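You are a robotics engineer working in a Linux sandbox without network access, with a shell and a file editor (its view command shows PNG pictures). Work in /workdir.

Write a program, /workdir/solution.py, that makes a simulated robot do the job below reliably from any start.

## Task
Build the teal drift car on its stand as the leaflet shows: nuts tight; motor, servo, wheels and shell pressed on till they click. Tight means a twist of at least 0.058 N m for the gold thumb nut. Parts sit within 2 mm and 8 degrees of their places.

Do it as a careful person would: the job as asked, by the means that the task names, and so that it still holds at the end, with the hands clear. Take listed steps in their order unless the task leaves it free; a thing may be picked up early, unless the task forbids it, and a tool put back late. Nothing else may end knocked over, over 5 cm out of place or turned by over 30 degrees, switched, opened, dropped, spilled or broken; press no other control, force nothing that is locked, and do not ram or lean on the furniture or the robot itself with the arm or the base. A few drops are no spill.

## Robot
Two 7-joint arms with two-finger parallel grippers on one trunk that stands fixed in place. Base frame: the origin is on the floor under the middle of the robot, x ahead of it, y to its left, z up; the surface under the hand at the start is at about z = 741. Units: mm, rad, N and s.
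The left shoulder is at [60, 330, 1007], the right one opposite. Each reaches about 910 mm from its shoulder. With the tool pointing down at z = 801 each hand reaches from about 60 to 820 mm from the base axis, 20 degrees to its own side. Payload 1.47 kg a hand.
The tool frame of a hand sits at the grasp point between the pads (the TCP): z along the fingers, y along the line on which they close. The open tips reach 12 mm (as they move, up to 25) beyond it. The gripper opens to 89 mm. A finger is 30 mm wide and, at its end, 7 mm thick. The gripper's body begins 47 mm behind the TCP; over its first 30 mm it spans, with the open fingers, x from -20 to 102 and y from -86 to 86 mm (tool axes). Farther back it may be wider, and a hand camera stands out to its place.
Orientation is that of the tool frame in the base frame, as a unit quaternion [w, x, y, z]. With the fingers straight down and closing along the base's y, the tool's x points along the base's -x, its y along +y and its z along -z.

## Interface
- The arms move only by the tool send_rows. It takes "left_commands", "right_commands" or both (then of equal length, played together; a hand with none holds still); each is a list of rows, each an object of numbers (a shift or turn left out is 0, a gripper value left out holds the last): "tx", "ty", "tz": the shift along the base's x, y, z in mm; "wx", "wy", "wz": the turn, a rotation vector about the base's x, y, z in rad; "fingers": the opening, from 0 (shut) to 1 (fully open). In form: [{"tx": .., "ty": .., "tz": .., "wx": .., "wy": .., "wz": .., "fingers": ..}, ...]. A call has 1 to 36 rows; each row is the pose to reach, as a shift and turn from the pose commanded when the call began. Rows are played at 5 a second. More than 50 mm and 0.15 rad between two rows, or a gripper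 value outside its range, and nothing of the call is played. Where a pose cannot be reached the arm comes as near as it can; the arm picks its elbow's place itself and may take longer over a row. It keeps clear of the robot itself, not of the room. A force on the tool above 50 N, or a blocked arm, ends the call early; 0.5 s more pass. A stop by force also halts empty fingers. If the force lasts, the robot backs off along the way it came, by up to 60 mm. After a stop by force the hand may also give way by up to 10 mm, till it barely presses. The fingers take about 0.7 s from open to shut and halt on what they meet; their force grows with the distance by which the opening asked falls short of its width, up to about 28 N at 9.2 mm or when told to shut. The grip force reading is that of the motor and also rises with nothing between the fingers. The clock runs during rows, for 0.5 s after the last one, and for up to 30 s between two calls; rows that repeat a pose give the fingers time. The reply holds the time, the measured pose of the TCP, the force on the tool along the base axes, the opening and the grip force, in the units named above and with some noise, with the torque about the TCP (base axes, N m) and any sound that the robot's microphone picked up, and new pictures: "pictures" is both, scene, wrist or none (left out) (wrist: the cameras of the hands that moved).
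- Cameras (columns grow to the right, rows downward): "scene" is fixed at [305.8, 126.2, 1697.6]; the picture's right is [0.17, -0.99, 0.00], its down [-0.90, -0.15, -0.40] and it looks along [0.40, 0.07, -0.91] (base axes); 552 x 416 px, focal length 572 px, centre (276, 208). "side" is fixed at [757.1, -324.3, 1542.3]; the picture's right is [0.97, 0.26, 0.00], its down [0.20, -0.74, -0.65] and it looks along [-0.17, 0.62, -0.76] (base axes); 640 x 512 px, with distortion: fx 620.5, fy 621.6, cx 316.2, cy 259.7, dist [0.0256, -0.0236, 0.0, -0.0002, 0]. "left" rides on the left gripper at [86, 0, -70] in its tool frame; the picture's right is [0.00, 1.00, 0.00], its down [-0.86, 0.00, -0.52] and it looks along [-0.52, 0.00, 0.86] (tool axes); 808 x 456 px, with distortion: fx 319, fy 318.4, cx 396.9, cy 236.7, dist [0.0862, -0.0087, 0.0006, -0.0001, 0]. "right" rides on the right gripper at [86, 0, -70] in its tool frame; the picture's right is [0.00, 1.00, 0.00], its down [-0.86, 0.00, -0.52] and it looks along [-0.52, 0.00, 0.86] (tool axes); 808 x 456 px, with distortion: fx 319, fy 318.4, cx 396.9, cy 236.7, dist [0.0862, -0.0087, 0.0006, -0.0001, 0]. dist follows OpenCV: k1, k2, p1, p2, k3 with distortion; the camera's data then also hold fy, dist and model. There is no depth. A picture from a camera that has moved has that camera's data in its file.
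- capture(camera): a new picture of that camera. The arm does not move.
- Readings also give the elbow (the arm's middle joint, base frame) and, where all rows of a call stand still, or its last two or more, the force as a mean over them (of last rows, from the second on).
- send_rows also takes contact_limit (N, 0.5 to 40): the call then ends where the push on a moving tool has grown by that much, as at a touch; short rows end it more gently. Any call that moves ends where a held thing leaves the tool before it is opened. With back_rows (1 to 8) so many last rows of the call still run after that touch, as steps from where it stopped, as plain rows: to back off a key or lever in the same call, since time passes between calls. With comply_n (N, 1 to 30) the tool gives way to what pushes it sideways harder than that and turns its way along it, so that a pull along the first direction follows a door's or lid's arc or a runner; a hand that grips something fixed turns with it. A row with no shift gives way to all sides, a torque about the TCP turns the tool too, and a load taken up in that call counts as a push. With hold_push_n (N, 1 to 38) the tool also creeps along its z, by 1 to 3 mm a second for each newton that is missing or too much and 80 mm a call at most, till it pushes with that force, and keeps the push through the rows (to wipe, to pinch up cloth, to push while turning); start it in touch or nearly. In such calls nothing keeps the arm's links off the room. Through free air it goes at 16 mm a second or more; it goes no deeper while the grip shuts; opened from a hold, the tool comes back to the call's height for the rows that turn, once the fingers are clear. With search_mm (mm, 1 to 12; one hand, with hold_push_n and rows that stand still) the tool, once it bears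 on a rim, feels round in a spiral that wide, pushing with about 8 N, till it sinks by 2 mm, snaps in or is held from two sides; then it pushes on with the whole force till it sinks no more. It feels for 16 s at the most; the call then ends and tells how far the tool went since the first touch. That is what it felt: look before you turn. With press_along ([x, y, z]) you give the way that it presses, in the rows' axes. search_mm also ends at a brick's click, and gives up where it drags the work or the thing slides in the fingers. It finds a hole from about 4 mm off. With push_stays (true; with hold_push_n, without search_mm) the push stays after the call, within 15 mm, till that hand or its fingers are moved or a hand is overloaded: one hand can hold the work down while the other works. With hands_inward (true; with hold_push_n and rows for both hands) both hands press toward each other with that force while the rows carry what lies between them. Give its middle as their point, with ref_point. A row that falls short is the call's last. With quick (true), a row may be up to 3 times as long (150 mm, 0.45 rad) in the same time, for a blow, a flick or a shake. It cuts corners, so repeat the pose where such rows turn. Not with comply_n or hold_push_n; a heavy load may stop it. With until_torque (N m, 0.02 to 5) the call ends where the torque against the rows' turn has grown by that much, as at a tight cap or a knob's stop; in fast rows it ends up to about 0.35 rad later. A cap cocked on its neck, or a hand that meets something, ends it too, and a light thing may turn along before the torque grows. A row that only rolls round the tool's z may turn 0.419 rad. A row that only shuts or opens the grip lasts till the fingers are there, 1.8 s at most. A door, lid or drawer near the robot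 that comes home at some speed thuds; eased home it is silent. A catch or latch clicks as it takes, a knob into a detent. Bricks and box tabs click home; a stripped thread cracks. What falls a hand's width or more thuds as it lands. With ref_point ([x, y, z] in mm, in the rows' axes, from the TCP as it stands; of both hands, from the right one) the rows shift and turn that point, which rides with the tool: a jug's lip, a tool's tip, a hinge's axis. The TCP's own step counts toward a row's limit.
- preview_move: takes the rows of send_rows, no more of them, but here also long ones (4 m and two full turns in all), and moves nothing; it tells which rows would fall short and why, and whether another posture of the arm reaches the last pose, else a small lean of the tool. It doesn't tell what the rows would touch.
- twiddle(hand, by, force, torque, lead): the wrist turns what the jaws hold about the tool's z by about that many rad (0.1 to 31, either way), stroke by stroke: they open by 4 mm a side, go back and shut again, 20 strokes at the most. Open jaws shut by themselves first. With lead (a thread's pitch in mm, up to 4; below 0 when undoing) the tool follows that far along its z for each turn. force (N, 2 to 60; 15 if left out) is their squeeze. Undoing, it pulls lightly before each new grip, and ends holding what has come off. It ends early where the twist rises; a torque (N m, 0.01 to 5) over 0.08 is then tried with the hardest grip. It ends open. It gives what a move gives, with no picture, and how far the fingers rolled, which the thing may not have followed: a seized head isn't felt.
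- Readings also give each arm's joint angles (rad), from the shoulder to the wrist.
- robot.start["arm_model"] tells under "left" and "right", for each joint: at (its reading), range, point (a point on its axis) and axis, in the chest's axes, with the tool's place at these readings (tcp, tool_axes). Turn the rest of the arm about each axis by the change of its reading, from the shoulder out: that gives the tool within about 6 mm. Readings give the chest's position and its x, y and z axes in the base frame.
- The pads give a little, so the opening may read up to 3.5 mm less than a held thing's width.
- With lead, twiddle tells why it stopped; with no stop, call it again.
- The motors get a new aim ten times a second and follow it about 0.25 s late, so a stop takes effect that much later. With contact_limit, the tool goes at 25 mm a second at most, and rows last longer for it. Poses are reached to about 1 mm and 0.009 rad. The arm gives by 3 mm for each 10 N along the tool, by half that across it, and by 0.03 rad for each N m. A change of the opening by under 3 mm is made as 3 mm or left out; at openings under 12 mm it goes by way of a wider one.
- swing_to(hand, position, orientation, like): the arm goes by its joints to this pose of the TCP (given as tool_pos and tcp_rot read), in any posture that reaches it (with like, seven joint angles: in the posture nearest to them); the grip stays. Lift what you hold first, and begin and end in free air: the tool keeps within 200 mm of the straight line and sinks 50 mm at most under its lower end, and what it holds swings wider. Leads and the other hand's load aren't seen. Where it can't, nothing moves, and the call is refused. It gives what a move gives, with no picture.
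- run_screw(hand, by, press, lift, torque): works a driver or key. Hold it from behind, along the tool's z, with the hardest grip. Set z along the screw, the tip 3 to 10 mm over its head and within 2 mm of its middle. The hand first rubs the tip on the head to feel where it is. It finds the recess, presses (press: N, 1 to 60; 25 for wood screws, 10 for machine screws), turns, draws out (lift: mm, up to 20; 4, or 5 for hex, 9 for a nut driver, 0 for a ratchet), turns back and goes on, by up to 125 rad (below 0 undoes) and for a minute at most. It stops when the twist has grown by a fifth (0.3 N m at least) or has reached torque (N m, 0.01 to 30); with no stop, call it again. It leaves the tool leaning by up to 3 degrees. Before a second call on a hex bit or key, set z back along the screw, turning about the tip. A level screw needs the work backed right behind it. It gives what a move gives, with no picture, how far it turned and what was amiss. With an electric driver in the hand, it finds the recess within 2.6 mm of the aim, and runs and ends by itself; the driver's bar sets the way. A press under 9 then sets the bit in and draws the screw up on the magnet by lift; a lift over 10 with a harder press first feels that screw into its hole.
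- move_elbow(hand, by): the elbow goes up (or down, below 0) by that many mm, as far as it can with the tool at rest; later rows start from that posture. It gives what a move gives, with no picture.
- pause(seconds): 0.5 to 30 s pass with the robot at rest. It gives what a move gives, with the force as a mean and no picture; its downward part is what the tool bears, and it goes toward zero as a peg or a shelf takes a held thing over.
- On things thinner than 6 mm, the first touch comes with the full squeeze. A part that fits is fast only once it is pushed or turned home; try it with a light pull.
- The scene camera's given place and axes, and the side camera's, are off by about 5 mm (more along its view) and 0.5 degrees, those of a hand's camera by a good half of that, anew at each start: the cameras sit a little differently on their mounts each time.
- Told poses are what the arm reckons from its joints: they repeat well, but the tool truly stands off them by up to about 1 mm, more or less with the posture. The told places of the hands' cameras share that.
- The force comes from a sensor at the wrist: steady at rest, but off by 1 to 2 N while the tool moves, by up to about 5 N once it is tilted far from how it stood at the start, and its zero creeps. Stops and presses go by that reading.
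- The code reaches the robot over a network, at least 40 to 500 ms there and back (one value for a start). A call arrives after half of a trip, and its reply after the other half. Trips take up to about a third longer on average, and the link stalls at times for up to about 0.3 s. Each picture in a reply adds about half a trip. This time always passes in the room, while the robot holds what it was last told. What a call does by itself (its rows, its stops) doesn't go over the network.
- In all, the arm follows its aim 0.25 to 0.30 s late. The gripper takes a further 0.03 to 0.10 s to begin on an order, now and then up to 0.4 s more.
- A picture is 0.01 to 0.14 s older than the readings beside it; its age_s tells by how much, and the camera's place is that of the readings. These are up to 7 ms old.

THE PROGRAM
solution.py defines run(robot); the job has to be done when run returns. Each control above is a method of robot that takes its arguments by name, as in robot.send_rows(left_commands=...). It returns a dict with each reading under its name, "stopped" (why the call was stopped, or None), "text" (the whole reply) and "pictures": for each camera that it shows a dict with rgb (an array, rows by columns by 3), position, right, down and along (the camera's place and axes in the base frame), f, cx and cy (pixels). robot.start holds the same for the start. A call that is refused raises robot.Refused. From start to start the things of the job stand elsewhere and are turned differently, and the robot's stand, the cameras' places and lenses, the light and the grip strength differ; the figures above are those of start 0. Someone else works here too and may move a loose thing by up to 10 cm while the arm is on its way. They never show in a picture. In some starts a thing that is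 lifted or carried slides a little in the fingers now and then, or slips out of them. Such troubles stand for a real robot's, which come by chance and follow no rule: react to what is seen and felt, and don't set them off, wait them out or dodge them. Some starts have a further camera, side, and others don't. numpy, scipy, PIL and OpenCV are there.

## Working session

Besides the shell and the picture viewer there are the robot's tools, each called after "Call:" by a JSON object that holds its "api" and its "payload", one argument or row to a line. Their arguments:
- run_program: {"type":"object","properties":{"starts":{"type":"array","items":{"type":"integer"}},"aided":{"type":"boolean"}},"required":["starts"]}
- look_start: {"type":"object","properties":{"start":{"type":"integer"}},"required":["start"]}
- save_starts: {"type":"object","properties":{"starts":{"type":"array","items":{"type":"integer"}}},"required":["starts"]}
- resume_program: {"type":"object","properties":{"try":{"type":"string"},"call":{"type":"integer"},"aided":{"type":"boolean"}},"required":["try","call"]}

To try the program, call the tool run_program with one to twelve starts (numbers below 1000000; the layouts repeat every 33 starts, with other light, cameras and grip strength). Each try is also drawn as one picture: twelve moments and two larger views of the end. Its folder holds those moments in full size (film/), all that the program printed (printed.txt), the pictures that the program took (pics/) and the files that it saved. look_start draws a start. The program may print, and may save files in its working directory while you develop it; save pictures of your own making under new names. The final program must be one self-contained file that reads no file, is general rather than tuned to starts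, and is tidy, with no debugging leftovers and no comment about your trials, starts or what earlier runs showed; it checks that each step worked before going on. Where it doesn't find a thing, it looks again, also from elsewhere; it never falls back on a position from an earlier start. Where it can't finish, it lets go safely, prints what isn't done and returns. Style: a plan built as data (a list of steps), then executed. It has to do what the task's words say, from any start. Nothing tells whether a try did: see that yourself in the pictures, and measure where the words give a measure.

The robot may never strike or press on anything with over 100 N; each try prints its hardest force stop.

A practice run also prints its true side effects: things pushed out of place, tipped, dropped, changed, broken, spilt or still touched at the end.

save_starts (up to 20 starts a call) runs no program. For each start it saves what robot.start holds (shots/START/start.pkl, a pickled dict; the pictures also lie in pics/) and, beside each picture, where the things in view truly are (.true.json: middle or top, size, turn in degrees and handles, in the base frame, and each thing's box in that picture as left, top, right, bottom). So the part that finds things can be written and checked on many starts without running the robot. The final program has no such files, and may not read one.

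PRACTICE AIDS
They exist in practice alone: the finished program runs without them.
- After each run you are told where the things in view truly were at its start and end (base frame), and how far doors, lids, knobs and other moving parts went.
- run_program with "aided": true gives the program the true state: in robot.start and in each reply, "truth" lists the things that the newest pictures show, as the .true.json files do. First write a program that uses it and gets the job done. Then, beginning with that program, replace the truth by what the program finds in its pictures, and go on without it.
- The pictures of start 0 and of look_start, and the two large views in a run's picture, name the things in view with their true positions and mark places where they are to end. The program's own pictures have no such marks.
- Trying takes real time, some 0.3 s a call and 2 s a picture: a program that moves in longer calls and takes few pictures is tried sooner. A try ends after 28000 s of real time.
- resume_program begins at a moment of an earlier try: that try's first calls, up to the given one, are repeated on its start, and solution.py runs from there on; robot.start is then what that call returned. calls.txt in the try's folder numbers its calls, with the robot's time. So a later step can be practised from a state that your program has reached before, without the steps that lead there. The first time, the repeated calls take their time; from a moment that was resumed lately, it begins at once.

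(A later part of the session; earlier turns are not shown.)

```bash
cd /workdir && sed -n 1,330p src/h_steps.py
```

```text
# ---------------------------------------------------------------- looking round

def sight(eye, target, right):
    """The tool's pose that puts its camera at the eye, looking at the target."""
    along = unit(np.subtract(target, eye))
    right = unit(right - along * (right @ along))
    return pose(eye, np.array([right, np.cross(along, right), along]).T) @ inv(CAMERA)


TABLE_SIGHTS = [sight((-130, 140, 215), (-155, 140, -55), -Y), sight((40, 130, 225), (40, 130, -55), -Y),
                sight((30, -130, 225), (30, -130, -55), -Y), sight((-130, -140, 215), (-155, -140, -55), -Y)]
CAR_SIGHTS = [sight((0, 75, 125), (0, 0, 0), X), sight((0, -75, 125), (0, 0, 0), -X)]
FURTHER_SIGHTS = [sight((-100, -250, 215), (-100, -280, -55), -Y), sight((-230, 0, 200), (-260, 0, -55), -Y),
                  sight((-170, 0, 130), (-60, 0, -55), -Y), sight((90, 220, 200), (170, 260, -55), -Y),
                  sight((110, 0, 190), (130, 0, -55), -Y), sight((40, -170, 200), (160, -240, -55), -Y)]
RIGHT_SIGHTS = [sight((-120, -200, 150), (-120, -200, -55), -Y), sight((-60, -200, 120), (-60, -240, -55), X),
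                sight((-60, -270, 120), (-60, -200, -55), -X)]
STOCK = {SHELL: 1, DECK: 1, RACK: 2, REST: 1, BATTERY: 1, BUMPER: 1, CONTROLLER: 1, SERVO: 1, MOTOR: 1, NUT: 2, WHEEL: 4}


class Scout:
    """Moves the arms through the room, and keeps the room up to date from what they see."""

    def __init__(self, robot):
        self.robot, self.room, self.fallen = robot, None, set()
        self.arms = self.left, self.right = Arm(robot, 'left'), Arm(robot, 'right')

    def travel(self, arm, goal, joints):
        """Swings an arm to a pose; with a load, a short way at a time."""
        for frame, posture in route(arm, self.room, goal, joints):
            places = arm.model.forward(np.linspace(arm.joints, posture, 9))[0][:, :3, 3]
            pieces = int(np.linalg.norm(np.diff(places, axis=0), axis=1).sum() // 70) + 1 if arm.load else 1
            postures = np.linspace(arm.joints, posture, pieces + 1)[1:]
            for piece in zip([*arm.model.forward(postures)[0][:-1], frame], postures):
                arm.swing(*piece)

    def go(self, arm, tool):
        """Takes the tool to a pose, if the arm can be there."""
        costs, postures = arm_costs(arm, self.room, tool[None], tool[None])
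        if np.isfinite(costs[0]):
            self.travel(arm, tool, postures[0])
        return np.isfinite(costs[0])

    def park(self, arm):
        place = (400, -400, 1000) if arm is self.right else (400, self.room.car[1, 3] + 150, 1000)
        if np.linalg.norm(arm.tool[:3, 3] - place) > 10:
            self.go(arm, pose(place, FINGERS_DOWN))

    def rise(self, arm):
        if arm.tool[2, 3] < self.room.car[2, 3] + 70:
            arm.move(shifted(arm.tool, 30 * Z), speed=40, contact_limit=8)

    def look_from(self, arm, sights):
        """Pictures from those of the sights, given from the car, that the arm can take."""
        if not arm.load and arm.opening < WIDEST:
            arm.grip(WIDEST)
        return [arm.look() for tool in sights if self.go(arm, shifted(tool, self.room.car[:3, 3]))]

    def calibrate(self, arm, sights):
        views = self.look_from(arm, sights)
        arm.mount, level, count = calibrate(views, self.room.level)
        if count < 200:
            raise Trouble('the grid of the mat does not show')
        for view in views:
            view.frame = view.told @ arm.mount
        arm.calibrated = True
        note('calibrated', arm.hand, step_between(np.eye(4), arm.mount), level, count, len(views))  # DEV
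        return views, level

    def make_ready(self, arm):
        """Takes the other arm out of the way, and gets to know this one's camera."""
        self.park(self.left if arm is self.right else self.right)
        if not arm.calibrated:
            self.calibrate(arm, RIGHT_SIGHTS)

    def look_round(self, place, size):
        """Pictures of a place from close by and from all round, by the arm that is better placed for it."""
        plans = {arm: viewpoints(arm, self.room, place, size) for arm in self.arms}
        arm, views = min(plans, key=lambda arm: plans[arm][0] + 10 * (arm is self.right)), []
        self.make_ready(arm)
        arm.grip(WIDEST)
        for stop in plans[arm][1]:
            self.travel(arm, *stop)
            views.append(arm.look())
            keep(views[-1], 'round', place=place)  # DEV
        self.park(self.right)
        return views

    def find_stand(self):
        """Finds the chassis, first roughly from the fixed camera, then from close by."""
        if self.room:
            self.park(self.left)
        scene = View(self.robot.capture(camera='scene')['pictures']['scene'])
        car, _ = find_car([scene], (660, 150, TABLE_LEVEL + Room.STAND_HEIGHT), 180, 3)
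        self.room = Room(pose((*car[:2, 3], TABLE_LEVEL + Room.STAND_HEIGHT)))
        self.park(self.right)
        views, level = self.calibrate(self.left, TABLE_SIGHTS + CAR_SIGHTS)
        car, _ = find_car(views, (*car[:2, 3], level + Room.STAND_HEIGHT), 45, 1)
        car, share = max((fit_edges(views[-2:], CHASSIS.shape, shifted(car, (x, y, 0)), (1, 1, 1, 0.5, 0.5, 1),
                                    reaches=(4, 3, 2, 1.5, 1.2)) for x in (-2.5, 0, 2.5) for y in (-5, -2.5, 0, 2.5, 5)),
                         key=lambda fit: fit[1])
        note('car', fmt(car), share)  # DEV
        if share < 0.5:
            raise Trouble('the chassis is not found')
        self.room.car, self.room.level = car, level
        self.take_stock(views)

    def take_stock(self, views=None):
        """Finds all that is not yet on the car. Where something is missing, it looks again from elsewhere."""
        room, examined = self.room, []
        views = views or self.look_from(self.left, TABLE_SIGHTS + CAR_SIGHTS)
        for sights in ([], FURTHER_SIGHTS):
            views += self.look_from(self.left, sights)
            room.things = [thing for thing in room.things if thing.seat or thing is self.left.load]
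            for kind, count in STOCK.items():
                for thing in find_lying(room, kind, views, count - room.count(kind)):
                    room.things.append(thing)
                    if kind is RACK:
                        room.things += find_in_rack(room, thing, views)
                    elif kind is DECK and thing.frame[2, 3] > room.level + 6:
                        thing.support = Thing(REST, shifted(thing.frame, -DECK.rests[1][:3, 3]), list(views))
                        room.things.append(thing.support)
                    elif kind is WHEEL:
                        self.fallen.add(WHEEL)
            for kind in STOCK:
                if kind in self.fallen or (sights and kind.grips and room.count(kind) < STOCK[kind]):
                    self.find_strays(kind, views, examined)
            note_stock(self, views)  # DEV
            if all(room.count(kind) >= count for kind, count in STOCK.items() if kind.grips):
                return

    def find_strays(self, kind, views, examined):
        """Looks from all round at the parts of a kind that may lie anyhow, then at places where a missing one may be.

        `examined` keeps the places looked at with their pictures, for the next call.
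        """
        room = self.room

        def examine(place):
            near = next((near for at, near in examined if np.linalg.norm(at - place) < 10), None)
            if near is None:
                near = self.look_round(place, kind.size)
                examined.append((place, near))
            found = find_fallen(room, kind, near, place) if near else (None, 0)
            note('  examined', kind.name, place, found[0] and fmt(found[0].frame), found[1])  # DEV
            return found

        for thing in room.loose(kind):
            room.things.remove(thing)
            found, share = examine(thing.middle)
            if share > SURE_EVIDENCE:
                stays = thing.support and evidence(kind, found.views, thing.frame, room.screens()) > 0.85 * share
                room.things.append(thing if stays else found)
            elif not found and kind is not WHEEL:
                room.things.append(thing)
        for place in suspects(room, kind, views)[:4] if room.count(kind) < STOCK[kind] else ():
            if room.count(kind) < STOCK[kind]:
                found, share = examine(place)
                room.things += [found] if share > SURE_EVIDENCE else []

    def shows(self, thing, view):
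        note('  shows', evidence(thing.kind, [view], thing.frame, self.room.screens(thing, thing.support)))  # DEV
        return evidence(thing.kind, [view], thing.frame, self.room.screens(thing, thing.support)) > LEAST_EVIDENCE / 2

    def confirm(self, thing, view):
        """Checks from close by that a thing lies where it was seen, and which way round."""
        room, kind, support = self.room, thing.kind, thing.support
        screens = room.screens(thing, support)
        if not self.shows(thing, view):
            raise Trouble(f'the {kind.name} is not where it was')
        views = thing.views = thing.views + [view]
        if kind is WHEEL and support:
            before = support.frame
            support.frame = settle(room, RACK, support.views + [view], before, room.screens(support), 2)
            for wheel in room.things:
                if wheel.support is support:
                    wheel.frame = support.frame @ inv(before) @ wheel.frame
        else:
            about = pose(thing.middle)
            starts = [thing.frame] + [about @ pose(turn=Z * np.pi) @ inv(about) @ thing.frame] * (kind.spins == 1 and kind not in self.fallen)
            options = [settle(room, kind, views, frame, screens, 2.5) for frame in starts]
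            note('  options', [round(evidence(kind, [view], frame, screens), 2) for frame in options])  # DEV
            thing.frame = max(options, key=lambda frame: evidence(kind, [view], frame, screens))
            if support:
                support.frame = shifted(thing.frame, -DECK.rests[1][:3, 3])
        if kind is WHEEL and spokes_side(views, thing.frame, screens) < -0.03:
            thing.frame = thing.frame @ OVER

    def refit_car(self, *views):
        """The chassis as it shows in these views; it has some play on its stand."""
        load = self.left.load
        screens = [(thing.kind.shape, thing.frame) for thing in self.room.things if thing.seat]
        screens += [(load.kind.shape, views[0].tool @ load.held)] if load else []
        car, share = fit_edges(views, CHASSIS.shape, self.room.car, (0.5, 0.5, 0.3, 0.2, 0.2, 0.7), screens, (4, 3, 2, 1.5))
        note('  car', step_between(self.room.car, car), share)  # DEV
        return car if share > 0.4 else self.room.car


# ---------------------------------------------------------------- handling parts

IN_HAND, SLID = (0.25, 0.5, 2, 0.5, 1, 0.8), (0.3, 0.5, 2, 0.5, 6, 0.8)
PROBES = [(0, 0), (1.2, 0), (-1.2, 0), (0, 1.2), (0, -1.2), (2.4, 0), (-2.4, 0),
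          (1.4, 1.4), (-1.4, -1.4), (1.4, -1.4), (-1.4, 1.4), (0, 0)]


def squared(held, grip):
    """The pose that a thing takes between the pads: in their middle, its faces flat on them."""
    across, middle = held[:3, grip.axis], grip.face.mean(0)
    turn = rot(np.cross(across, Y * np.sign(across[1]))) @ held[:3, :3]
    return pose(apply(held, middle) * [1, 0, 1] - turn @ middle, turn)


def fit_in_hand(view, kind, held):
    """The pose of a held thing: about as it was gripped or, where that shows clearly, slid down between the pads."""
    down, fits = view.tool[:3, :3] @ (view.tool[2, :3] * [-1, 0, -1]), []
    for slide, spread in itertools.product((0, 2.5, 5, 7.5), (IN_HAND, SLID)):
        frame, share = fit_edges([view], kind.shape, shifted(view.tool @ held, slide * down), freedoms(held, spread))
        fits.append((share / 4 + evidence(kind, [view], frame) - 0.08 * (slide > 0) - 0.14 * (spread is SLID), frame))
    return max(fits, key=lambda fit: fit[0])[1]


class Handler(Scout):
    """Takes parts, lays them down and brings them to their seats."""

    def refit_load(self, arm):
        """Looks how the load sits in the fingers now."""
        thing, view = arm.load, arm.look()
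        frame = thing.frame = fit_in_hand(view, thing.kind, thing.held)
        note('  held', (inv(view.tool) @ frame)[:3, 3] - thing.held[:3, 3], rotvec(inv(view.tool) @ frame @ inv(thing.held)) * 100, evidence(thing.kind, [view], frame), arm.width)  # DEV
        keep(view, 'held', kind=thing.kind.name, at=frame, before=view.tool @ thing.held, width=arm.width)  # DEV
        return view, inv(view.tool) @ frame

    def take(self, stance):
        """Takes a thing where it lies. Returns False where a close look calls for another stance."""
        arm, thing, grip, room = stance.arm, stance.thing, stance.grip, self.room
        note_take(self, stance)  # DEV
        arm.grip(stance.opening)
        self.travel(arm, stance.path[-1], stance.joints)
        thing.frame = stance.frame
        self.confirm(thing, arm.look())
        note('  hover', step_between(stance.frame, thing.frame))  # DEV
        keep(thing.views[-1], 'hover', kind=thing.kind.name, at=thing.frame)  # DEV
        path = thing.frame @ inv(stance.frame) @ stance.path
        clear = hand_costs(room.obstacles(thing), hand_spans(grip.width, stance.opening), path[None], 0)
        if gap(thing.frame, stance.frame)[1] > 0.2 or not np.isfinite(clear[0]):
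            return False
        arm.tare()
        if not arm.move(path[2], path[1], contact_limit=5):
            raise Trouble('the hand met something')
        spread = freedoms(thing.frame, (1, 1, 0.1, 0.1, 0.1, 2))
        view, before = arm.look(), thing.frame
        thing.frame, share = fit_edges([view], thing.kind.shape, thing.frame, spread, room.screens(thing), (3, 2, 1.5))
        note('  near', step_between(before, thing.frame), share)  # DEV
        keep(view, 'near', kind=thing.kind.name, at=thing.frame)  # DEV
        if not self.shows(thing, view):
            raise Trouble(f'the {thing.kind.name} is not where it was')
        path = thing.frame @ inv(stance.frame) @ stance.path
        arm.tare()
        arm.move(shifted(path[0], -Z * bool(room.pinch(thing))), speed=20, contact_limit=4)
        reached = gap(arm.tool, path[0])[0] < 2
        note('  down', step_between(path[0], arm.tool), arm.force, arm.stopped and 'stop')  # DEV
        if reached:
            arm.grip(grip.width - 10)
        if not reached or not -5 < arm.width - grip.width < 3:
            note('  width', arm.width)  # DEV
            room.missed.append(path[0])
            arm.grip(stance.opening)
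            arm.move(*path[1:])
            raise Mishap(f'the fingers missed the {thing.kind.name}')
        thing.held, thing.grip = squared(inv(arm.tool) @ thing.frame, grip), grip
        thing.support, thing.views, arm.load, room.missed = None, [], thing, []
        arm.move(*path[1:], speed=60)
        return True

    def let_go(self, arm, spare):
        thing, arm.load = arm.load, None
        arm.grip(max(arm.width, thing.grip.width) + spare)
        thing.held = None

    def lay(self, stance):
        """Lays the load down, by touch."""
        arm, thing = stance.arm, stance.arm.load
        self.travel(arm, stance.path[-1], stance.joints)
        _, held = self.refit_load(arm)
        goal = stance.frame @ inv(held)
        arm.tare()
        if arm.move(shifted(goal, 8 * Z), contact_limit=5):
            arm.tare()
            arm.move(shifted(goal, -2 * Z), speed=12, contact_limit=2.5)
        note('  laid', step_between(goal, arm.tool), arm.force, arm.stopped and 'stop')  # DEV
        path = goal @ inv(stance.path[0]) @ stance.path[1:]
        if arm.tool[2, 3] > goal[2, 3] + 4:
            arm.move(*path)
            raise Trouble('something lies where the part was to be laid')
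        thing.frame = shifted(stance.frame, (arm.tool - goal)[:3, 3] * [1, 1, 0])
        self.let_go(arm, 8)
        arm.move(*path, speed=60)
        if stance.settles:
            self.fallen.add(thing.kind)
            self.park(self.right)
            self.take_stock()

    def put_down(self, arm):
        """Lays the load on the table, whichever way up the grasp allows."""
        thing = arm.load
        lays = [stance for rest in thing.kind.rests if not rest[2, 3] and abs(rest[2, thing.grip.axis]) < 0.5
                for stance in lay_stances(arm, self.room, thing, rest, thing.grip, inv(thing.held)[None], np.zeros(1),
                                          self.left.model.shoulder)]
        if not lays:
            raise Trouble(f'there is no place to lay the {thing.kind.name}')
        self.lay(min(lays, key=lambda stance: stance.cost))

    def relocate(self, take, lay):
        self.make_ready(take.arm)
        if self.take(take):
            self.lay(lay)
        self.park(self.right)

    def shove(self, stance):
        """Pushes a thing aside, gently, with the shut fingers."""
        arm, path = stance.arm, stance.path
        note(' shove', arm.hand, fmt(path[3]), path[0][:3, 3], stance.cost)  # DEV
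        self.make_ready(arm)
        arm.grip(0)
        self.travel(arm, path[-1], stance.joints)
        arm.look()
        arm.tare()
        if arm.move(path[4], path[3], speed=25, contact_limit=3):
```

```bash
cd /workdir && sed -n 330,640p src/h_steps.py
```

```text
        if arm.move(path[4], path[3], speed=25, contact_limit=3):
            arm.move(path[0], speed=20, contact_limit=3)
        note('  shoved', arm.tool[:3, 3], arm.force, arm.stopped and 'stop')  # DEV
        arm.move(*path[3:])

    def fetch(self, seat):
        """Gets a part for the seat into the left hand. One that lies awkwardly is first laid somewhere better."""
        room, moved = self.room, False
        for _ in range(6):
            things = room.loose(seat.kind)
            if not things:
                raise Trouble(f'no {seat.kind.name} is in sight')
            if len(room.missed) > 2:
                break
            takes = direct_takes(self.left, room, things, seat)
            moves = None
            if not takes or (takes[0].cost > 4.3 and not moved):
                options = (relocation(self.arms, room, thing, rest, thorough) for thorough in (False, True)[:2 - bool(takes)] for thing in things
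                           for rest in thing.better_rests() + [thing.rest()] * (not moved))
                moves = next(filter(None, options), None)
            if moves and not (takes and takes[0].cost < moves[0].cost + 1.5):
                note(' relocating to', fmt(moves[1].frame), moves[1].cost, takes[0].cost if takes else None)  # DEV
                self.relocate(*moves)
                moved = True
            elif not takes:
                break
            elif self.take(takes[0]):
                return
        options = [stance for thing in things for stance in shoves(self.arms, room, thing)]
        room.missed = []
        if options:
            self.shove(min(options, key=lambda stance: stance.cost))
        raise Mishap(f'the {seat.kind.name} cannot be taken where it lies')

    def feel(self, seat, goal, out):
        """Moves the load in along the way out till it bears. Returns how far out it still is."""
        arm = self.left

        def depth():
            return (arm.tool - goal)[:3, 3] @ out

        arm.tare()
        if not arm.move(shifted(goal, out * (seat.short or -1)), speed=8, contact_limit=3):
            for _ in range(4):
                if depth() < seat.short + 0.5 or arm.force @ out > 0.7 * seat.push:
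                    break
                arm.lean(-out * seat.push, goal)
        note('  felt', (arm.tool - goal)[:3, 3], arm.force, arm.sounds)  # DEV
        return depth()

    def insert(self, seat):
        """Brings the load over its seat by sight and into it by feel. Returns the seat's pose and the tool's there."""
        arm, thing, room = self.left, self.left.load, self.room
        options = seat_stances(arm, room, thing, seat, inv(thing.held)[None], np.zeros(1), thing.grip.width, least=-1)
        if not options:
            self.put_down(arm)
            raise Trouble(f'the {thing.kind.name} sits badly in the fingers')
        stance, way, out = options[0], seat.way(room.car), room.car[:3, :3] @ seat.out
        place = inv(room.car) @ shifted(stance.frame, -out * seat.short)
        self.travel(arm, stance.path[-1], stance.joints)
        for _ in range(2):
            view, held = self.refit_load(arm)
            frame = self.refit_car(view) @ place
            goal = frame @ inv(held)
            arm.move(shifted(goal, way[1]), speed=40)
        thing.held = held
        checkpoint(self, 'over')  # DEV
        doubt = unit(np.cross(out, np.cross(view.eye - frame[:3, 3], out)))
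        depths, arm.sounds = [], []
        for along, across in PROBES:
            aim = shifted(goal, along * doubt + across * np.cross(out, doubt))
            if depths:
                arm.move(shifted(arm.tool, out * (seat.entry + 1.5 - depths[-1])), shifted(aim, way[1]), speed=25)
            depths.append(self.feel(seat, aim, out))
            if min(depths) > seat.entry + 3.5:
                break
            if depths[-1] < seat.caught or depths[-1] < np.median(depths) - 1.6 or arm.clicked:
                return room.car @ place, aim
        arm.move(shifted(arm.tool, out * (seat.entry + 2.5 - depths[-1])), stance.path[-1], speed=40)
        raise Trouble(f'the {thing.kind.name} does not find its seat')

    def inspect(self, thing, proud=0):
        """Checks that a part sits in its seat, or that much above it. One view tells nothing along its line of
        sight; where it leaves doubt, more are taken."""
        kind, room, views = thing.kind, self.room, [self.left.look()]
        for sights in ([], CAR_SIGHTS):
            views += self.look_from(self.left, sights)
            change = self.refit_car(*views) @ inv(room.car)
            frame = change @ shifted(thing.frame, Z * proud)
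            screens = [(shape, change @ at) for shape, at in room.screens(thing)]
            found, share = fit_edges(views, kind.shape, frame, (2, 2, 1.5, 5, 5, 5), screens, (7, 5, 3, 2, 1.5))
            off, ray = apply(found, kind.middle) - apply(frame, kind.middle), unit(views[0].eye - frame[:3, 3])
            distance, angle = np.linalg.norm(off if sights else np.cross(off, ray)), kind.apart(frame, found)[1]
            shown = evidence(kind, views, found, screens)
            note('  inspect', off, round(distance, 2), round(angle / DEG, 1), share, shown)  # DEV
            keep(views[-1], 'inspect', kind=kind.name, at=found, before=frame)  # DEV
            if shown > LEAST_EVIDENCE and distance < (2.5 if sights else 1.5) and angle < (8 if sights else 6) * DEG:
                return
        thing.frame, thing.seat = found, None
        raise Mishap(f'the {kind.name} does not sit right')


# ---------------------------------------------------------------- making parts fast

TWIST = 0.085
THREAD = 0.7
MOST_TURN = 70


class Builder(Handler):
    """Carries out steps."""

    def push_till_click(self, square, way, most):
        """Pushes harder and harder till it clicks, then eases off."""
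        arm = self.left
        for push in range(8, most + 1, 4):
            if arm.clicked:
                break
            arm.lean(way * push, square)
            note('  push', push, (arm.tool - square)[:3, 3], arm.force, arm.sounds)  # DEV
        arm.lean(0 * way, square)
        return arm.clicked

    def push_home(self, step, goal):
        """Clicks a part home while the fingers hold it. A push from the side also holds the car down in its cradle."""
        out = self.room.car[:3, :3] @ step.seat.out
        if not self.push_till_click(goal, -unit(out + 0.2 * Z), 28):
            self.left.move(*[shifted(goal, by) for by in step.seat.way(self.room.car)], speed=25)
            raise Trouble(f'the {step.seat.kind.name} does not click')

    def press_home(self, step, thing):
        """Clicks a part home under the tips of the shut fingers."""
        arm = self.left
        if arm.clicked:
            return
        yaws, offsets = range(0, 360, 15), np.array([0, -3, 3, -6, 6])
        poses = np.array([pose(step.point + Z * (tip_depth(0) - 0.5), rot(Z * yaw * DEG) @ FINGERS_DOWN) @ pose(X * offset)
                          for yaw in yaws for offset in offsets])
        options = stances(arm, self.room, thing, thing.frame[None], poses, np.tile(abs(offsets) / 12, len(yaws)),
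                          hand_spans(0, 0), np.outer((5, 12, 25), Z))
        if not options:
            raise Trouble(f'the {thing.kind.name} cannot be pressed')
        path = options[0].path
        arm.grip(0)
        self.travel(arm, path[-1], options[0].joints)
        path = self.refit_car(arm.look()) @ inv(self.room.car) @ path
        arm.move(path[1])
        arm.tare()
        arm.move(shifted(path[0], -Z), speed=8, contact_limit=3)
        clicked = self.push_till_click(arm.tool, -Z, 32)
        arm.move(path[2], path[3], speed=40)
        if not clicked:
            raise Trouble(f'the {thing.kind.name} does not click')

    def free_rolls(self, stance, thing, spans):
        """How far the hand may roll either way from a stance."""
        arm, rolls = stance.arm, np.arange(-15, 16) / 10
        tools = np.array([stance.path[0] @ pose(turn=Z * roll) for roll in rolls])
        wrist = stance.joints[6] + rolls * np.sign(arm.model.axes[6] @ arm.model.tool[:3, 2])
        blocked = ((self.room.obstacles(thing).clearance(spans, tools) < 0.5) | (abs(rolls) > 1.45)
                   | (abs(wrist) > arm.model.limits[6, 1] - 0.15))
        return rolls[blocked & (rolls < 0)].max() + 0.1, rolls[blocked & (rolls > 0)].min() - 0.1

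    def screw_down(self, step, thing):
        """Turns a nut, stroke by stroke within the room that the fingers have, till it twice bears the twist."""
        arm, grip, room = self.left, replace(NUT.grips[0], depths=(4.5,)), self.room
        opening = grip.width + 8
        options = [(stance, self.free_rolls(stance, thing, hand_spans(grip.width, opening))) for stance in
                   seat_stances(arm, room, thing, step.seat, *grasps(NUT, grip, (0,), (0,)), grip.width, 2)]
        if not options:
            raise Trouble('the nut cannot be turned')
        stance, (low, high) = max(options, key=lambda option: np.log(np.ptp(option[1]) + 0.01) - 0.2 * option[0].cost)
        arm.grip(opening)
        self.travel(arm, stance.path[-1], stance.joints)
        goal = self.refit_car(arm.look()) @ inv(room.car) @ stance.path[0]
        note('  rolls', low, high, fmt(stance.grasp))  # DEV
        checkpoint(self, 'screw')  # DEV
        arm.tare()
        if not arm.move(goal, speed=25, contact_limit=5):
            raise Trouble('the hand met something')
        borne = 0
        for _ in range(int(MOST_TURN / max(high - low, 0.3))):
            arm.follow(arm.line(arm.aim, goal @ pose(turn=Z * low), 100, 0.4))
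            borne = borne + 1 if arm.twiddle(high - low, TWIST, THREAD) else 0
            note('  stroke', (arm.tool - goal)[:3, 3], self.robot.last['text'].split('fingers rolled')[-1].replace('\n', ' '), arm.sounds)  # DEV
            if borne == 2:
                break
        arm.move(shifted(arm.aim, 35 * Z), speed=40)
        if borne < 2:
            raise Trouble('the nut does not come tight')
        self.inspect(thing)

    def put_on(self, step):
        """Fetches a part, sets it on its seat and lets go of it."""
        arm, seat = self.left, step.seat
        if not arm.load:
            self.fetch(seat)
        thing = arm.load
        frame, goal = self.insert(seat)
        if step.held:
            step.held(self, step, goal)
        else:
            arm.lean(0 * Z, goal)
        self.let_go(arm, 5)
        thing.seat, thing.frame = seat, frame
        arm.move(shifted(arm.aim, 20 * seat.out), shifted(arm.aim, 20 * seat.out * [1, 1, 0] + 35 * Z), speed=40)
        if not step.held:
            self.inspect(thing, step.proud)
        return thing

    def seated(self, step):
        """The part that is on the step's seat, if any; one that was given up for lost may turn out to sit there."""
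        room, seat = self.room, step.seat
        for thing, share in itertools.product(() if step.held else room.loose(seat.kind), (0, 0.5, 1)):
            distance, angle = seat.kind.apart(thing.frame, room.car @ shifted(seat.frame, share * step.proud * Z))
            if distance < 1.9 and angle < 7 * DEG:
                thing.seat, thing.frame = seat, room.car @ seat.frame
        return next((thing for thing in room.things if thing.seat is seat), None)

    def recover(self):
        """Gets the hands clear after some trouble, and finds out where everything is now."""
        for arm in self.arms:
            self.rise(arm)
        if self.right.load:
            self.put_down(self.right)
        self.park(self.right)
        if not self.left.load:
            self.take_stock()

    def carry_out(self, step, attempts=8):
        for attempt in range(attempts):
            try:
                if not self.room or not self.room.things:
                    self.find_stand()
                elif attempt:
                    self.recover()
                if attempt and attempt % 2 == 0 and self.left.load:
                    self.put_down(self.left)
                thing = self.seated(step) or self.put_on(step)
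                if step.after:
                    step.after(self, step, thing)
                return True
            except Trouble as trouble:
                print(f'{step.text}: {trouble}')
                if isinstance(trouble, Mishap):
                    self.fallen.add(step.seat.kind)
                note('TROUBLE', trouble)  # DEV
        return False

    def withdraw(self, attempts=3):
        """Lays down what is still held and takes the hands clear."""
        for arm, _ in itertools.product(self.arms, range(attempts)):
            try:
                self.rise(arm)
                if arm.load:
                    self.put_down(arm)
                self.park(arm)
            except Trouble as trouble:
                print(f'withdrawing: {trouble}')


# ---------------------------------------------------------------- the plan

@dataclass
class Step:
    """A step of the leaflet: where its part goes, and what makes it fast while `held` or `after` letting go.
    Till then it stands `proud` of its seat; `point` is where to press it."""
    text: str
    seat: Seat
    held: object = None
    after: object = None
    proud: float = 0
    point: tuple = (0, 0, 0)


def across_car(x):
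    return pose((x, 0, FLOOR), -Z * np.pi / 2)


PLAN = [
    Step('press the motor in', Seat(MOTOR, across_car(62.47), 3.5, 2.7), after=Builder.press_home, proud=1.4, point=(0, 0, 15.85)),
    Step('press the servo in', Seat(SERVO, across_car(-32.07), 3.5, 2.7), after=Builder.press_home, proud=1.4, point=(2, 0, 14.27)),
    Step('set the speed controller in', Seat(CONTROLLER, across_car(12.9), 3.5, 2)),
    Step('set the battery in', Seat(BATTERY, across_car(-5.6), 3.5, 2)),
    Step('set the bumper on its pins', Seat(BUMPER, across_car(-67.55), 11, 5, push=6)),
    Step('set the top deck on its studs', Seat(DECK, pose((np.mean(STUDS), 0, SHOULDER)), 10, 7.3, short=6, grips=2,
                                               pitches=range(-35, 36, 5), offsets=range(-8, 9, 2), push=3)),
    *[Step(f'tighten the {end} nut', Seat(NUT, pose((x, 0, 15.2)), 8.2, 6.2, push=3),
           after=Builder.screw_down, proud=4.1) for end, x in zip(('front', 'rear'), STUDS)],
    *[Step(f'press the {end} {side} wheel on',
           Seat(WHEEL, pose((x, s * 26, AXLE_Z), -s * X * np.pi / 2), 6, 3.4, out=s * Y, pitches=range(-130, 131, 10),
                offsets=(0, -4, 4, -8, 8, -12, 12)), held=Builder.push_home)
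      for side, s in (('right', 1), ('left', -1)) for end, x in zip(('front', 'rear'), AXLES)],
    Step('press the shell on', Seat(SHELL, pose((-2.1, 0, 4)), 14, 6, offsets=(0, -8, 8)), held=Builder.push_home)]


def run(robot):
    builder, left_to_do = Builder(robot), list(PLAN)
    while left_to_do and builder.carry_out(left_to_do[0]):
        left_to_do.pop(0)
    builder.withdraw()
    for step in left_to_do:
        print(f'not done: {step.text}')
```

```bash
cd /workdir && cat dev0.py dev1.py dev2.py inj.py off.py build.sh; for s in 36 57; do echo == $s; grep -n -m 12 -E "REFUSED|TROUBLE|DROP|drop" runs/027_start$s/notes.txt | cut -c1-260; done
```

```text
# ---- development layer
import pickle, time, os, sys, traceback
np.set_printoptions(precision=2, suppress=True, linewidth=220)


CAP = 2400


class Spy:
    step = 0

    def __init__(self, robot):
        self.real, self.log, self.count, self.truth = robot, [], 0, robot.start.get('truth')
        self.start, self.Refused = robot.start, robot.Refused
        self.time, self.last = robot.start['time_s'], robot.start; self.t0 = self.time

    def __getattr__(self, name):
        def call(**kw):
            if self.time - self.t0 > CAP: raise SystemError('time cap')
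            reply = getattr(self.real, name)(**kw)
            self.count += 1
            self.log.append((name, kw, {k: v for k, v in reply.items() if k != 'pictures'}))
            if reply.get('truth'):
                self.truth = reply['truth']
            if 'left_tool_pos' in reply:
                self.last, self.time = reply, reply['time_s']
            if reply.get('heard'): note('   HEARD', reply['heard'])
            return reply
        return call

    def save(self):
        pickle.dump(self.log, open('log.pkl', 'wb'))


def truth_things(T):
    K={'controller':CONTROLLER,'battery':BATTERY,'bumper':BUMPER,'deck':DECK,'motor':MOTOR,'servo':SERVO,'nut':NUT,'rack':RACK,'kit wheel':WHEEL,'shell':SHELL}
    out=[];car=None
    for t in T:
        c=np.array(t['centre'],float); yaw=t['yaw']*DEG; z=t['foot_top_z'][0]
        if 'chassis' in t['name']: car=pose((c[0],c[1],z)); continue
        k=next((v for n,v in K.items() if n in t['name']),None)
        if k is None or k is RACK or 'start' in t['name'] or 'rest' in t['name']: continue
        if k in (DECK,SHELL,RACK): yaw+=np.pi/2
        f=pose((c[0],c[1],z),Z*yaw)
        if k is MOTOR: f=f@pose((-2.2,0,0))
        if k is WHEEL: f=pose(c,rot(Z*yaw)@rot(-X*np.pi/2))
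        out.append(Thing(k,f))
        if k is DECK: out.append(Thing(REST,shifted(f,-11.05*Z)))
    for sg in (1,-1):
        w=[t for t in out if t.kind is WHEEL and t.frame[1,2]*sg>0]
        if len(w)==2: out.append(Thing(RACK,pose((w[0].frame[:3,3]+w[1].frame[:3,3])/2-16*Z,Z*heading(w[0].frame[:3,0]))))
    return car,out


def true_room(s):
    import glob, json
    T=[]
    for f in glob.glob(f'/workdir/shots/{s%33}/pics/*.true.json'):
        for t in json.load(open(f))['things']:
            if not any(u['centre']==t['centre'] for u in T): T.append(t)
    CARS={9:(655,125),17:(655,125),18:(655,175),21:(655,125),22:(655,125),24:(655,125),27:(655,125),31:(655,175)}
    car,th=truth_things(T)
    if car is None: car=pose((*CARS[s%33],797))
    room=Room(car); room.things=th
    return room


def start_number():
    return int(os.getcwd().split('start')[-1].split('_')[0])


def fmt(frame):
    return f'{frame[:3,3]} {rotvec(frame)/DEG}'


def keep(view, tag, **extra):
    keep.n = getattr(keep, 'n', 0) + 1
    pickle.dump(dict(rgb=view.rgb, told=view.told, frame=view.frame, tool=view.tool, focal=view.focal, centre=view.centre, dist=view.dist, tag=tag, **extra), open(f'view{keep.n:03d}.pkl', 'wb'))




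def note(*words):
    text = ' '.join(f'{w:.2f}' if isinstance(w, (float, np.floating)) else str(w) for w in words)
    spy = getattr(note, 'spy', None)
    if spy is None: return
    with open('notes.txt', 'a') as f: f.write(f'[{spy.count} {spy.time:.0f}s] {text}\n')


def note_stock(job, views):
    for v in views: keep(v, 'survey', level=job.room.level, car=job.room.car, width=job.left.width)
    note('stock', ' '.join(f'{t.kind.name[:5]}({t.middle[0]:.0f},{t.middle[1]:.0f},{t.middle[2]:.0f}{"" if t.frame[2,2]>.9 or t.support else " TIPPED"})' for t in job.room.things if not t.seat and (not job.fallen or t.kind in job.fallen)), 'MISSING', [k.name for k, n in STOCK.items() if job.room.count(k) < n])


def note_take(job, st):
    g = st.grasp; loc = (st.grip.face.mean(0) - g[:3, 3]) @ g[:3, :3]
    note(f' take {st.thing.kind.name} {st.arm.hand} at {st.thing.middle} cost {st.cost:.1f} axis {st.grip.axis} off {-loc[0]:.0f} depth {tip_depth(st.grip.width)-loc[2]:.1f} tilt {np.degrees(np.arccos(min(1,-st.path[0][2,2]))):.0f} open +{st.opening-st.grip.width:.0f}')


def all_kinds(): return {k.name: k for k in list(globals().values()) if isinstance(k, Kind)}


def checkpoint(job, tag):
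    spy = job.robot; th = job.room.things
    st = dict(car=job.room.car, level=job.room.level, fallen=[k.name for k in job.fallen], step=getattr(spy, 'step', 0), model=spy.start['arm_model'], count=spy.count,
              things=[dict(kind=t.kind.name, frame=t.frame, held=t.held, support=th.index(t.support) if t.support in th else None, grip=next((k for k, g in enumerate(t.kind.grips) if g is t.grip), None),
                           seat=next((k for k, s in enumerate(PLAN) if s.seat is t.seat), None)) for t in th],
              arms={a.hand: dict(mount=a.mount, calibrated=a.calibrated, bias=a.bias, aim=a.aim, opening=a.opening, zero=a.zero, sounds=list(a.sounds), load=th.index(a.load) if a.load else None) for a in job.arms})
    pickle.dump(st, open(f'state_{spy.count:04d}_{tag}.pkl', 'wb'))


def restore(robot, path):
    st = pickle.load(open(path, 'rb'))
    robot.start = dict(robot.start, arm_model=st['model']); robot.count = st['count']
    robot.start['chest position'] = [0, 0, 1007]
    job = Builder(robot); kinds = all_kinds()
    job.room = Room(st['car']); job.room.level = st['level']; job.fallen = {kinds[n] for n in st['fallen']}
    th = job.room.things = [Thing(kinds[d['kind']], d['frame'], held=d['held'], grip=None if d['grip'] is None else kinds[d['kind']].grips[d['grip']], seat=None if d['seat'] is None else PLAN[d['seat']].seat) for d in st['things']]
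    for t, d in zip(th, st['things']): t.support = None if d['support'] is None else th[d['support']]
    for a in job.arms:
        d = st['arms'][a.hand]
        for k, v in d.items(): setattr(a, k, v)
        a.load = None if d['load'] is None else th[d['load']]
        a.note(robot.start)
    return job, st['step']


real_run, real_carry = run, Builder.carry_out


real_route = route


def route(arm, room, goal, joints):
    try:
        return real_route(arm, room, goal, joints)
    except Trouble:
        checkpoint(route.job, 'route'); pickle.dump((arm.hand, goal, joints), open(f'goal_{route.job.robot.count:04d}.pkl', 'wb'))
        raise


def dev_carry(self, step, *a, **k):
    self.robot.step = next(k for k, s in enumerate(PLAN) if s is step)
    note('==', step.text); route.job = self
    if self.room: checkpoint(self, f'step{self.robot.step}')
    return real_carry(self, step, *a, **k)


Builder.carry_out = dev_carry


def run(robot):
    robot = note.spy = Spy(robot); t0 = time.time()
    try:
        globals().get('experiment', real_run)(robot)
    except Exception:
        traceback.print_exc(file=sys.stdout); note(traceback.format_exc())
    note('END cpu', time.process_time(), 'wall', time.time() - t0)
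    robot.save()


PLANS = {35: (8, 9, 10, 11), 36: (8, 9, 10, 11), 37: (8, 9, 10, 11), 43: (8, 9, 10, 11), 44: (8, 9, 10, 11), 57: (8, 9, 10, 11),
         38: (0, 1, 2), 41: (3, 4, 5), 45: (5, 6, 7), 48: (5, 6, 12), 49: (0, 1, 2), 51: (3, 4, 5)}
real_insert = Handler.insert


def dropping_insert(self, seat):
    k, arm, room, thing = self.robot.step, self.left, self.room, self.left.load
    if k in dropping_insert.left:
        dropping_insert.left.remove(k)
        rng = np.random.default_rng(start_number() * 20 + k)
        mode = rng.choice(['lift', 'way', 'seat'], p=[0.4, 0.3, 0.3])
        options = seat_stances(arm, room, thing, seat, inv(thing.held)[None], np.zeros(1), thing.grip.width, least=-1)
        if options and mode != 'lift':
            stops = route(arm, room, options[0].path[-1], options[0].joints)
            if mode == 'way':
                f, q = stops[len(stops) // 2]
                for stop in stops[:len(stops) // 2]: arm.swing(*stop)
                q = arm.joints + rng.uniform(0.3, 0.8) * (q - arm.joints)
                arm.swing(arm.model.forward(q[None])[0][0], q)
            else:
                self.travel(arm, options[0].path[-1], options[0].joints)
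        elif mode == 'lift':
            arm.move(shifted(arm.aim, rng.uniform(-25, 0) * Z + np.r_[rng.uniform(-3, 3, 2), 0]))
        place = arm.aim @ pose(Z * 22)
        goal = place @ pose(turn=Y * rng.uniform(-0.5, 0.5)) @ inv(place) @ arm.aim
        if room.obstacles().clearance(hand_spans(10, 70), goal[None])[0] > 3 and room.obstacles().clearance(seat.kind.spans, (goal @ thing.held)[None])[0] > 3 and np.isfinite(arm_costs(arm, room, goal[None], goal[None])[0][0]):
            arm.move(goal)
        note('INJECTED DROP', seat.kind.name, mode, (arm.tool @ thing.held)[:3, 3])
        self.let_go(arm, 8)
        raise Mishap('injected drop')
    return real_insert(self, seat)


real_stock = Scout.take_stock


def kept_stock(self, views=None):
    real_stock(self, views); route.job = self
    checkpoint(self, f'stock{getattr(keep, "n", 0)}')


def experiment(robot):
    steps = PLANS[start_number()]
    dropping_insert.left = list(steps)
    Handler.insert, Scout.take_stock = dropping_insert, kept_stock
    PLAN[6].after = PLAN[7].after = None
    job = Builder(robot)
    for k in steps:
        if not job.carry_out(PLAN[k], 6):
            note('FAILED', PLAN[k].text); print('FAILED', PLAN[k].text)
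            job.withdraw()
    job.withdraw()
exec(open('dv.py').read())
for _f in ('dev0.py','dev1.py'): exec(open(_f).read())
exec(open('dev2.py').read().split('real_run, real_carry')[0])
def offline(path):
    d=os.path.dirname(path); n=int(os.path.basename(path).split('_')[1]); L=log(d)
    s=int(d.split('start')[-1])
    first=pickle.load(open(sorted(_g.glob(d+'/state_*'))[0],'rb'))
    off=0 if not os.path.exists(d+'/offset') else int(open(d+'/offset').read())
    last=next(r[2] for r in L[:n-off][::-1] if 'left_tool_pos' in r[2])
    class R: start=last; Refused=KeyError
    return restore(R(),path)
import json
from PIL import Image
def picviews(d,cam='left'):
    V=[]
    for f in sorted(_g.glob(d+f'/pics/*_{cam}.json')):
        j=json.load(open(f)); j['rgb']=np.array(Image.open(f[:-5]+'.png')); v=View(j); v.tool=v.told@inv(CAMERA); v.file=f; V.append(v)
    return V
def fingered(v,w=88.8):
    v.screens=[(Shape([block(*span,'black') for span in hand_spans(w,w)[:10]],spacing=50),v.tool)]; return v
#!/bin/bash
# build.sh [dev files...] -> solution.py
cd /workdir; cat src/*.py "$@" > solution.py
== 36
11:[26 62s] INJECTED DROP wheel seat [607.91 160.86 843.97]
13:[27 63s] TROUBLE injected drop
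48:[140 288s] INJECTED DROP wheel way [669.95 133.79 860.27]
49:[141 289s] TROUBLE injected drop
56:[214 433s]   REFUSED [ 1.16  0.95  0.04  1.1  -0.38  1.38 -2.35] [ 1.1   1.04  0.    0.9  -0.16  1.51 -0.44]
57:[215 438s] TROUBLE a move was refused (it found no way there; nothing moved)
119:[438 943s] INJECTED DROP wheel lift [520.35 174.19 789.1 ]
120:[439 944s] TROUBLE injected drop
156:[545 1173s] TROUBLE no wheel is in sight
170:[629 1358s] TROUBLE no wheel is in sight
171:[646 1394s]   REFUSED [ 1.15  0.95  0.04  1.11 -0.38  1.38 -2.35] [ 1.1   1.04  0.    0.92 -0.16  1.49 -0.44]
172:[647 1399s] TROUBLE a move was refused (it found no way there; nothing moved)
== 57
11:[27 54s] INJECTED DROP wheel seat [608.83 158.64 841.55]
13:[28 55s] TROUBLE injected drop
17:[83 144s]   REFUSED [ 1.16  0.94  0.02  1.12 -0.37  1.37 -2.37] [ 1.09  1.04  0.    0.93 -0.16  1.49 -0.45]
18:[84 148s] TROUBLE a move was refused (it found no way there; nothing moved)
22:[140 235s]   REFUSED [ 1.14  0.94  0.05  1.13 -0.39  1.36 -2.36] [ 1.09  1.03  0.    0.93 -0.16  1.49 -0.44]
23:[141 239s] TROUBLE a move was refused (it found no way there; nothing moved)
27:[197 326s]   REFUSED [ 1.15  0.93  0.04  1.14 -0.39  1.36 -2.35] [ 1.09  1.03  0.    0.94 -0.16  1.49 -0.44]
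28:[198 331s] TROUBLE a move was refused (it found no way there; nothing moved)
32:[250 418s]   REFUSED [ 1.16  0.94  0.03  1.13 -0.38  1.37 -2.36] [ 1.09  1.04  0.    0.93 -0.16  1.49 -0.44]
33:[251 423s] TROUBLE a move was refused (it found no way there; nothing moved)
34:[252 424s]   REFUSED [ 1.22  1.02 -0.2   0.98 -0.04  1.45 -0.98] [ 0.16 -0.31  0.    2.71 -0.23  0.31  0.36]
35:[253 431s] TROUBLE stopped in row 33 (left hand): the arm was blocked (forearm on something outside)
```

```bash
cd /workdir && cat src/d_kit.py | sed -n 1,190p
```

```text
# ---------------------------------------------------------------- the kit

@dataclass
class Grip:
    """Two opposite faces of a part: the axis across them, where they lie on it, points spread over them,
    how far beyond their middle the finger tips may reach, and by how many degrees the pads may lean on them."""
    axis: int
    span: tuple
    face: np.ndarray
    depths: tuple
    leans: tuple

    @property
    def width(self):
        return self.span[1] - self.span[0]

    @property
    def area(self):
        return np.sort(np.ptp(self.face, axis=0))[1:].prod()


def flat_grip(axis, span, first, second, depths=(-1, 0, 1, 2, 3, 4.5, 6, 8), leans=(0,)):
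    """Faces that cover these ranges of the two axes after the grip's axis."""
    a, b = np.meshgrid(*(np.linspace(low, high, 17)[1::2] for low, high in (first, second)))
    return Grip(axis, span, np.roll(np.c_[a.ravel(), b.ravel(), np.full(64, np.mean(span))], axis + 1, axis=1),
                depths, leans)


UPRIGHT, OVER = pose(), pose(turn=X * np.pi)
SIDES, ENDS = ([pose(turn=s * axis * np.pi / 2) for s in (1, -1)] for axis in (X, Y))


@dataclass(eq=False)
class Kind:
    """A kind of part. Its frame has z up as it is to sit; the first grip is the one to fit it with."""
    name: str
    colour: str
    shape: Shape
    spans: list
    grips: list = ()
    spins: int = 1
    rests: tuple = (UPRIGHT,)

    def turns(self):
        """The turns about z that leave the part as it was."""
        return np.array([pose(turn=Z * 2 * np.pi * k / self.spins) for k in range(self.spins)])

    @property
    def middle(self):
        return Z * (self.shape.corners.min(0) + self.shape.corners.max(0)) / 2

    @property
    def size(self):
        return np.ptp(self.shape.corners, axis=0).max()

    @property
    def area(self):
        return np.sort(np.ptp(self.shape.corners, axis=0))[1:].prod()

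    def turned_over(self, frame):
        return frame @ pose(2 * self.middle, X * np.pi)

    def apart(self, first, second):
        """How far two poses of the part differ: at its middle, and in angle."""
        turns = inv(first) @ second @ self.turns()
        cosine = (np.trace(turns[:, :3, :3], axis1=1, axis2=2).max() - 1) / 2 if self.spins < 3 else turns[0, 2, 2]
        return np.linalg.norm(apply(first, self.middle) - apply(second, self.middle)), np.arccos(np.clip(cosine, -1, 1))


def brick(name, colour, half_x, half_y, height, radius, patches=()):
    xs, ys, zs = both(half_x), both(half_y), (0, height)
    grips = [flat_grip(0, xs, both(half_y - radius / 2), zs), flat_grip(1, ys, zs, both(half_x - radius))]
    return Kind(name, colour, Shape([slab(half_x, half_y, radius, zs, colour)], patches), [(xs, ys, zs)], grips, 2,
                (UPRIGHT, OVER, SIDES[0], ENDS[0]))


def arc(start, middle, stop):
    share = np.linspace(-1, 1, 7)[:-1, None]
    start, middle, stop = np.array([start, middle, stop], float)
    return middle + share * (stop - start) / 2 + share ** 2 * ((start + stop) / 2 - middle)


def pane(front, side, rear, nose, tail):
    """A window across the shell, from three points of its right edge and the middles of its other two."""
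    front, side, rear, mirror = np.array([front, side, rear, (1, -1, 1)], float)
    outline = [arc(front * mirror, nose, front), arc(front, side, rear), arc(rear, tail, rear * mirror),
               arc(rear * mirror, side * mirror, front * mirror)]
    return Patch(np.vstack(outline), unit(np.cross(rear - front, Y)), 'teal')


def shell_shape():
    def section(x, low, foot, top, high):
        return [(x, -foot, low), (x, foot, low), (x, top, high), (x, -top, high)]

    body = [(-76, 1, 25, 23, 14), (-62, 0, 28, 26, 22), (-31, 0, 29, 28, 27.5), (58, 0, 29, 27, 30), (76, 4, 27, 26, 30)]
    cabin = [(-30, 27, 27, 26, 27.5), (-2, 27, 28, 20, 40), (35, 27, 28, 20.5, 39.5), (56, 27, 27, 25, 30.4)]
    solids = [Solid(np.array([section(*a), section(*b)], float), 'teal')
              for run in (body, cabin) for a, b in zip(run, run[1:])]
    patches = [pane((-27.7, 26.2, 28.6), (-15, 23, 35), (-2.2, 20.2, 40.8), (-32.4, 0, 30.2), (-3.9, 0, 42.2)),
               pane((35.1, 20.9, 40.3), (45.6, 23.4, 36), (56.1, 25.8, 31.1), (35.9, 0, 41.7), (57.2, 0, 32.7)),
               Patch(slab(5, 27.2, 3.1, [32.5], 'black').ends[0] + 71.2 * X, Z, 'black')]
    return Shape([], [patch.at(pose(-1.2 * Z)) for patch in patches], solids, 1.5)


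def chassis_solids():
    solids = [block(both(72.4), both(14.9), (0, FLOOR), 'black')]
    for x, half_x, half_y in ((-32.07, 6, 12), (-5.6, 7.9, 22), (12.9, 8, 13.5), (62.47, 8, 12.5)):
        for s in (-1, 1):
            solids += [block((x + s * half_x, x + s * (half_x + 1.1)), both(half_y + 1.1), (FLOOR, 5.3), 'black'),
                       block((x - half_x, x + half_x), (s * half_y, s * (half_y + 1.1)), (FLOOR, 5.3), 'black')]
    solids += [block(xs, both(8.9), (FLOOR, 14.9), 'azure') for xs in ((-52.05, -38.6), (39.4, 52.4))]
    solids += [rod((x, 0, 0), 2.7, (14.9, 24.6), 'black') for x in POSTS]
    for x in STUDS:
        solids += [rod((x, 0, 0), 3.27, (FLOOR, SHOULDER), 'azure'), rod((x, 0, 0), 2, (SHOULDER, 22.6), 'metal')]
    for s in (-1, 1):
        solids += [block((-72.4, -61.5), (s * 14.9, s * 16.9), (0, FLOOR), 'black'),
                   block((-17.2, 21.35), (s * 14.9, s * 25), (0, FLOOR), 'black'),
                   block((-21.1, 25.1), (s * 25.5, s * 29), (-4, 3.3), 'metal'),
                   rod((-67.55, s * 10, 0), 1.5, (FLOOR, 12.2), 'metal')]
        for x in AXLES:
            solids += [block((x - 2.3, x + 2.3), (s * 16.2, s * 19), (2.6, 14.8), 'azure'),
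                       rod((x, 0, AXLE_Z), 3.8, (s * 19, s * 21.5), 'metal', 1),
                       rod((x, 0, AXLE_Z), 1.35, (s * 21.5, s * 26.8), 'metal', 1)]
    return solids + [rod((53.2, 0, 9.25), 7.1, (-15, -13), 'metal', 1)]


def spans_of(solids):
    return [tuple(zip(solid.ends.min((0, 1)), solid.ends.max((0, 1)))) for solid in solids]


FLOOR, SHOULDER, AXLE_Z = 1.86, 13.57, 9.38
POSTS, STUDS, AXLES = (-46.04, 49.44), (-19.06, 27.42), (-46.03, 44.97)
SPRINGS = [((x - 7, x + 3), both(16), (2, 16)) for x in AXLES]
STAND = [((-56.5, 60), both(37.5), (-55, -49)), ((-28, 32), both(11.5), (-49, 0)), ((-21.1, 25.1), both(29), (-5, 0))]
CHASSIS = Kind('chassis', 'black', Shape(chassis_solids(), [], [block(*span, 'metal') for span in STAND], 1.5),
               spans_of(chassis_solids()) + SPRINGS + STAND)

MOTOR = Kind('motor', 'orange',
             Shape([block(both(11.83), both(7.38), (0, 3.84), 'black'), rod((0, 0, 8.83), 7.02, both(11.41), 'orange', 0),
                    rod((0, 0, 8.83), 2.74, (13.94, 16.23), 'gold', 0)]),
             [(both(11.8), both(7.4), (0, 15.9)), ((11.8, 16.2), both(2.8), (6, 11.6))],
             [flat_grip(0, (-11.41, 16.23), both(2.3), (6.5, 11.1)), flat_grip(1, both(7.2), (1, 9.5), both(11))],
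             rests=(UPRIGHT, OVER, *SIDES, ENDS[1]))
SERVO = Kind('servo', 'blue',
             Shape([block(both(11.28), both(5.19), (0, 12.47), 'blue'), rod((5.79, 0, 0), 4.38, (12.83, 14.27), 'white')]),
             [(both(11.3), both(5.3), (0, 12.5)), ((1.4, 10.2), both(4.4), (12.5, 14.3))],
             [flat_grip(0, both(11.3), both(5), (0, 12.4)), flat_grip(1, both(5.3), (0, 12.4), both(11))],
             rests=(UPRIGHT, OVER, *SIDES, *ENDS))
CONTROLLER = replace(brick('speed controller', 'green', 12.9, 7.06, 10.85, 0.9),
                     shape=Shape([slab(12.9, 7.06, 0.9, (0, 8.86), 'green')], [],
                                 [block((x - 0.6, x + 0.6), both(6.8), (8.86, 10.85), 'green')
                                  for x in np.linspace(-11.2, 11.2, 9)]))
BATTERY = brick('battery', 'yellow', 21.35, 7.2, 10.3, 1.3)
BUMPER = brick('bumper', 'pink', 20.95, 4.96, 9.76, 3.4, [disc((x, 0, 9.77), 1.89, Z, 'pink') for x in both(10)])
DECK = Kind('top deck', 'red',
            Shape([slab(28.08, 8.02, 4, (0, 1.6), 'red')], [disc((x, 0, 1.61), 2.2, Z, 'red') for x in both(23.15)]),
            [(both(28), both(8), (0, 1.6))],
            [flat_grip(0, both(28.08), both(4), (0, 1.6), (1.2, 3.5, 4.5, 6)),
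             flat_grip(1, both(8), (0, 1.6), both(12), (1.2, 3, 3.7, 4.5))], 2,
            (UPRIGHT, pose(11.05 * Z)))
NUT = Kind('nut', 'gold', Shape([rod((0, 0, 0), 6.4, (3, 11.77), 'gold'), rod((0, 0, 0), 4.75, (0, 3), 'gold')],
                                [disc((0, 0, 11.78), 1.93, Z, 'black'), disc((0, 0, -0.01), 1.93, -Z, 'black')]),
           [(both(6.4), both(4.5), (0, 11.8)), (both(4.5), both(6.4), (0, 11.8))],
           [flat_grip(0, both(6.4), both(2), (3, 11.8))], 24, (UPRIGHT, OVER, SIDES[0]))
WHEEL = Kind('wheel', 'black', Shape([rod((0, 0, 0), 12.25, both(4.25), 'black')], [disc(4.26 * way, 10.2, way, 'black') for way in (Z, -Z)]),
             [(both(12.5), both(6), both(4.5)), (both(6), both(12.5), both(4.5)), (both(10), both(10), both(4.5))],
             [flat_grip(0, both(12.5), both(2.5), both(4))], 24, (SIDES[0], UPRIGHT, OVER))
SHELL = Kind('shell', 'teal', shell_shape(), [(both(78), both(30), (0, 32)), ((-25, 55), both(25), (32, 43))],
             [flat_grip(1, both(29.5), (8, 26), both(16), (4, 7, 10, 13), (0, -4, 4, -8, 8, -12, 12))], rests=(UPRIGHT, OVER, *SIDES))
RACK = Kind('rack', 'tan',
            Shape([slab(43.85, 14.9, 3, (0, 3.6), 'tan')]
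                  + [block(x + np.array(xs), ys, (3.6, 8.6), 'tan') for x in both(22.1) for s in (-1, 1)
                     for xs, ys in ((both(11.4), (s * 5, s * 7.9)), ((s * 8.8, s * 11.4), both(5)))], spacing=1.5),
            [(both(44), both(15), (0, 4)), (both(33.5), both(8), (4, 9))], spins=2)
REST = Kind('rest', 'tan',
            Shape([slab(21.4, 14.9, 2, (0, 3.3), 'tan')]
                  + [block((s * 15, s * 18.6), both(12.9), (3.3, 11.05), 'tan') for s in (-1, 1)]),
            [(both(21.4), both(14.9), (0, 3.3))] + [((s * 15, s * 18.6), both(12.9), (3.3, 11.05)) for s in (-1, 1)],
            spins=2)
```

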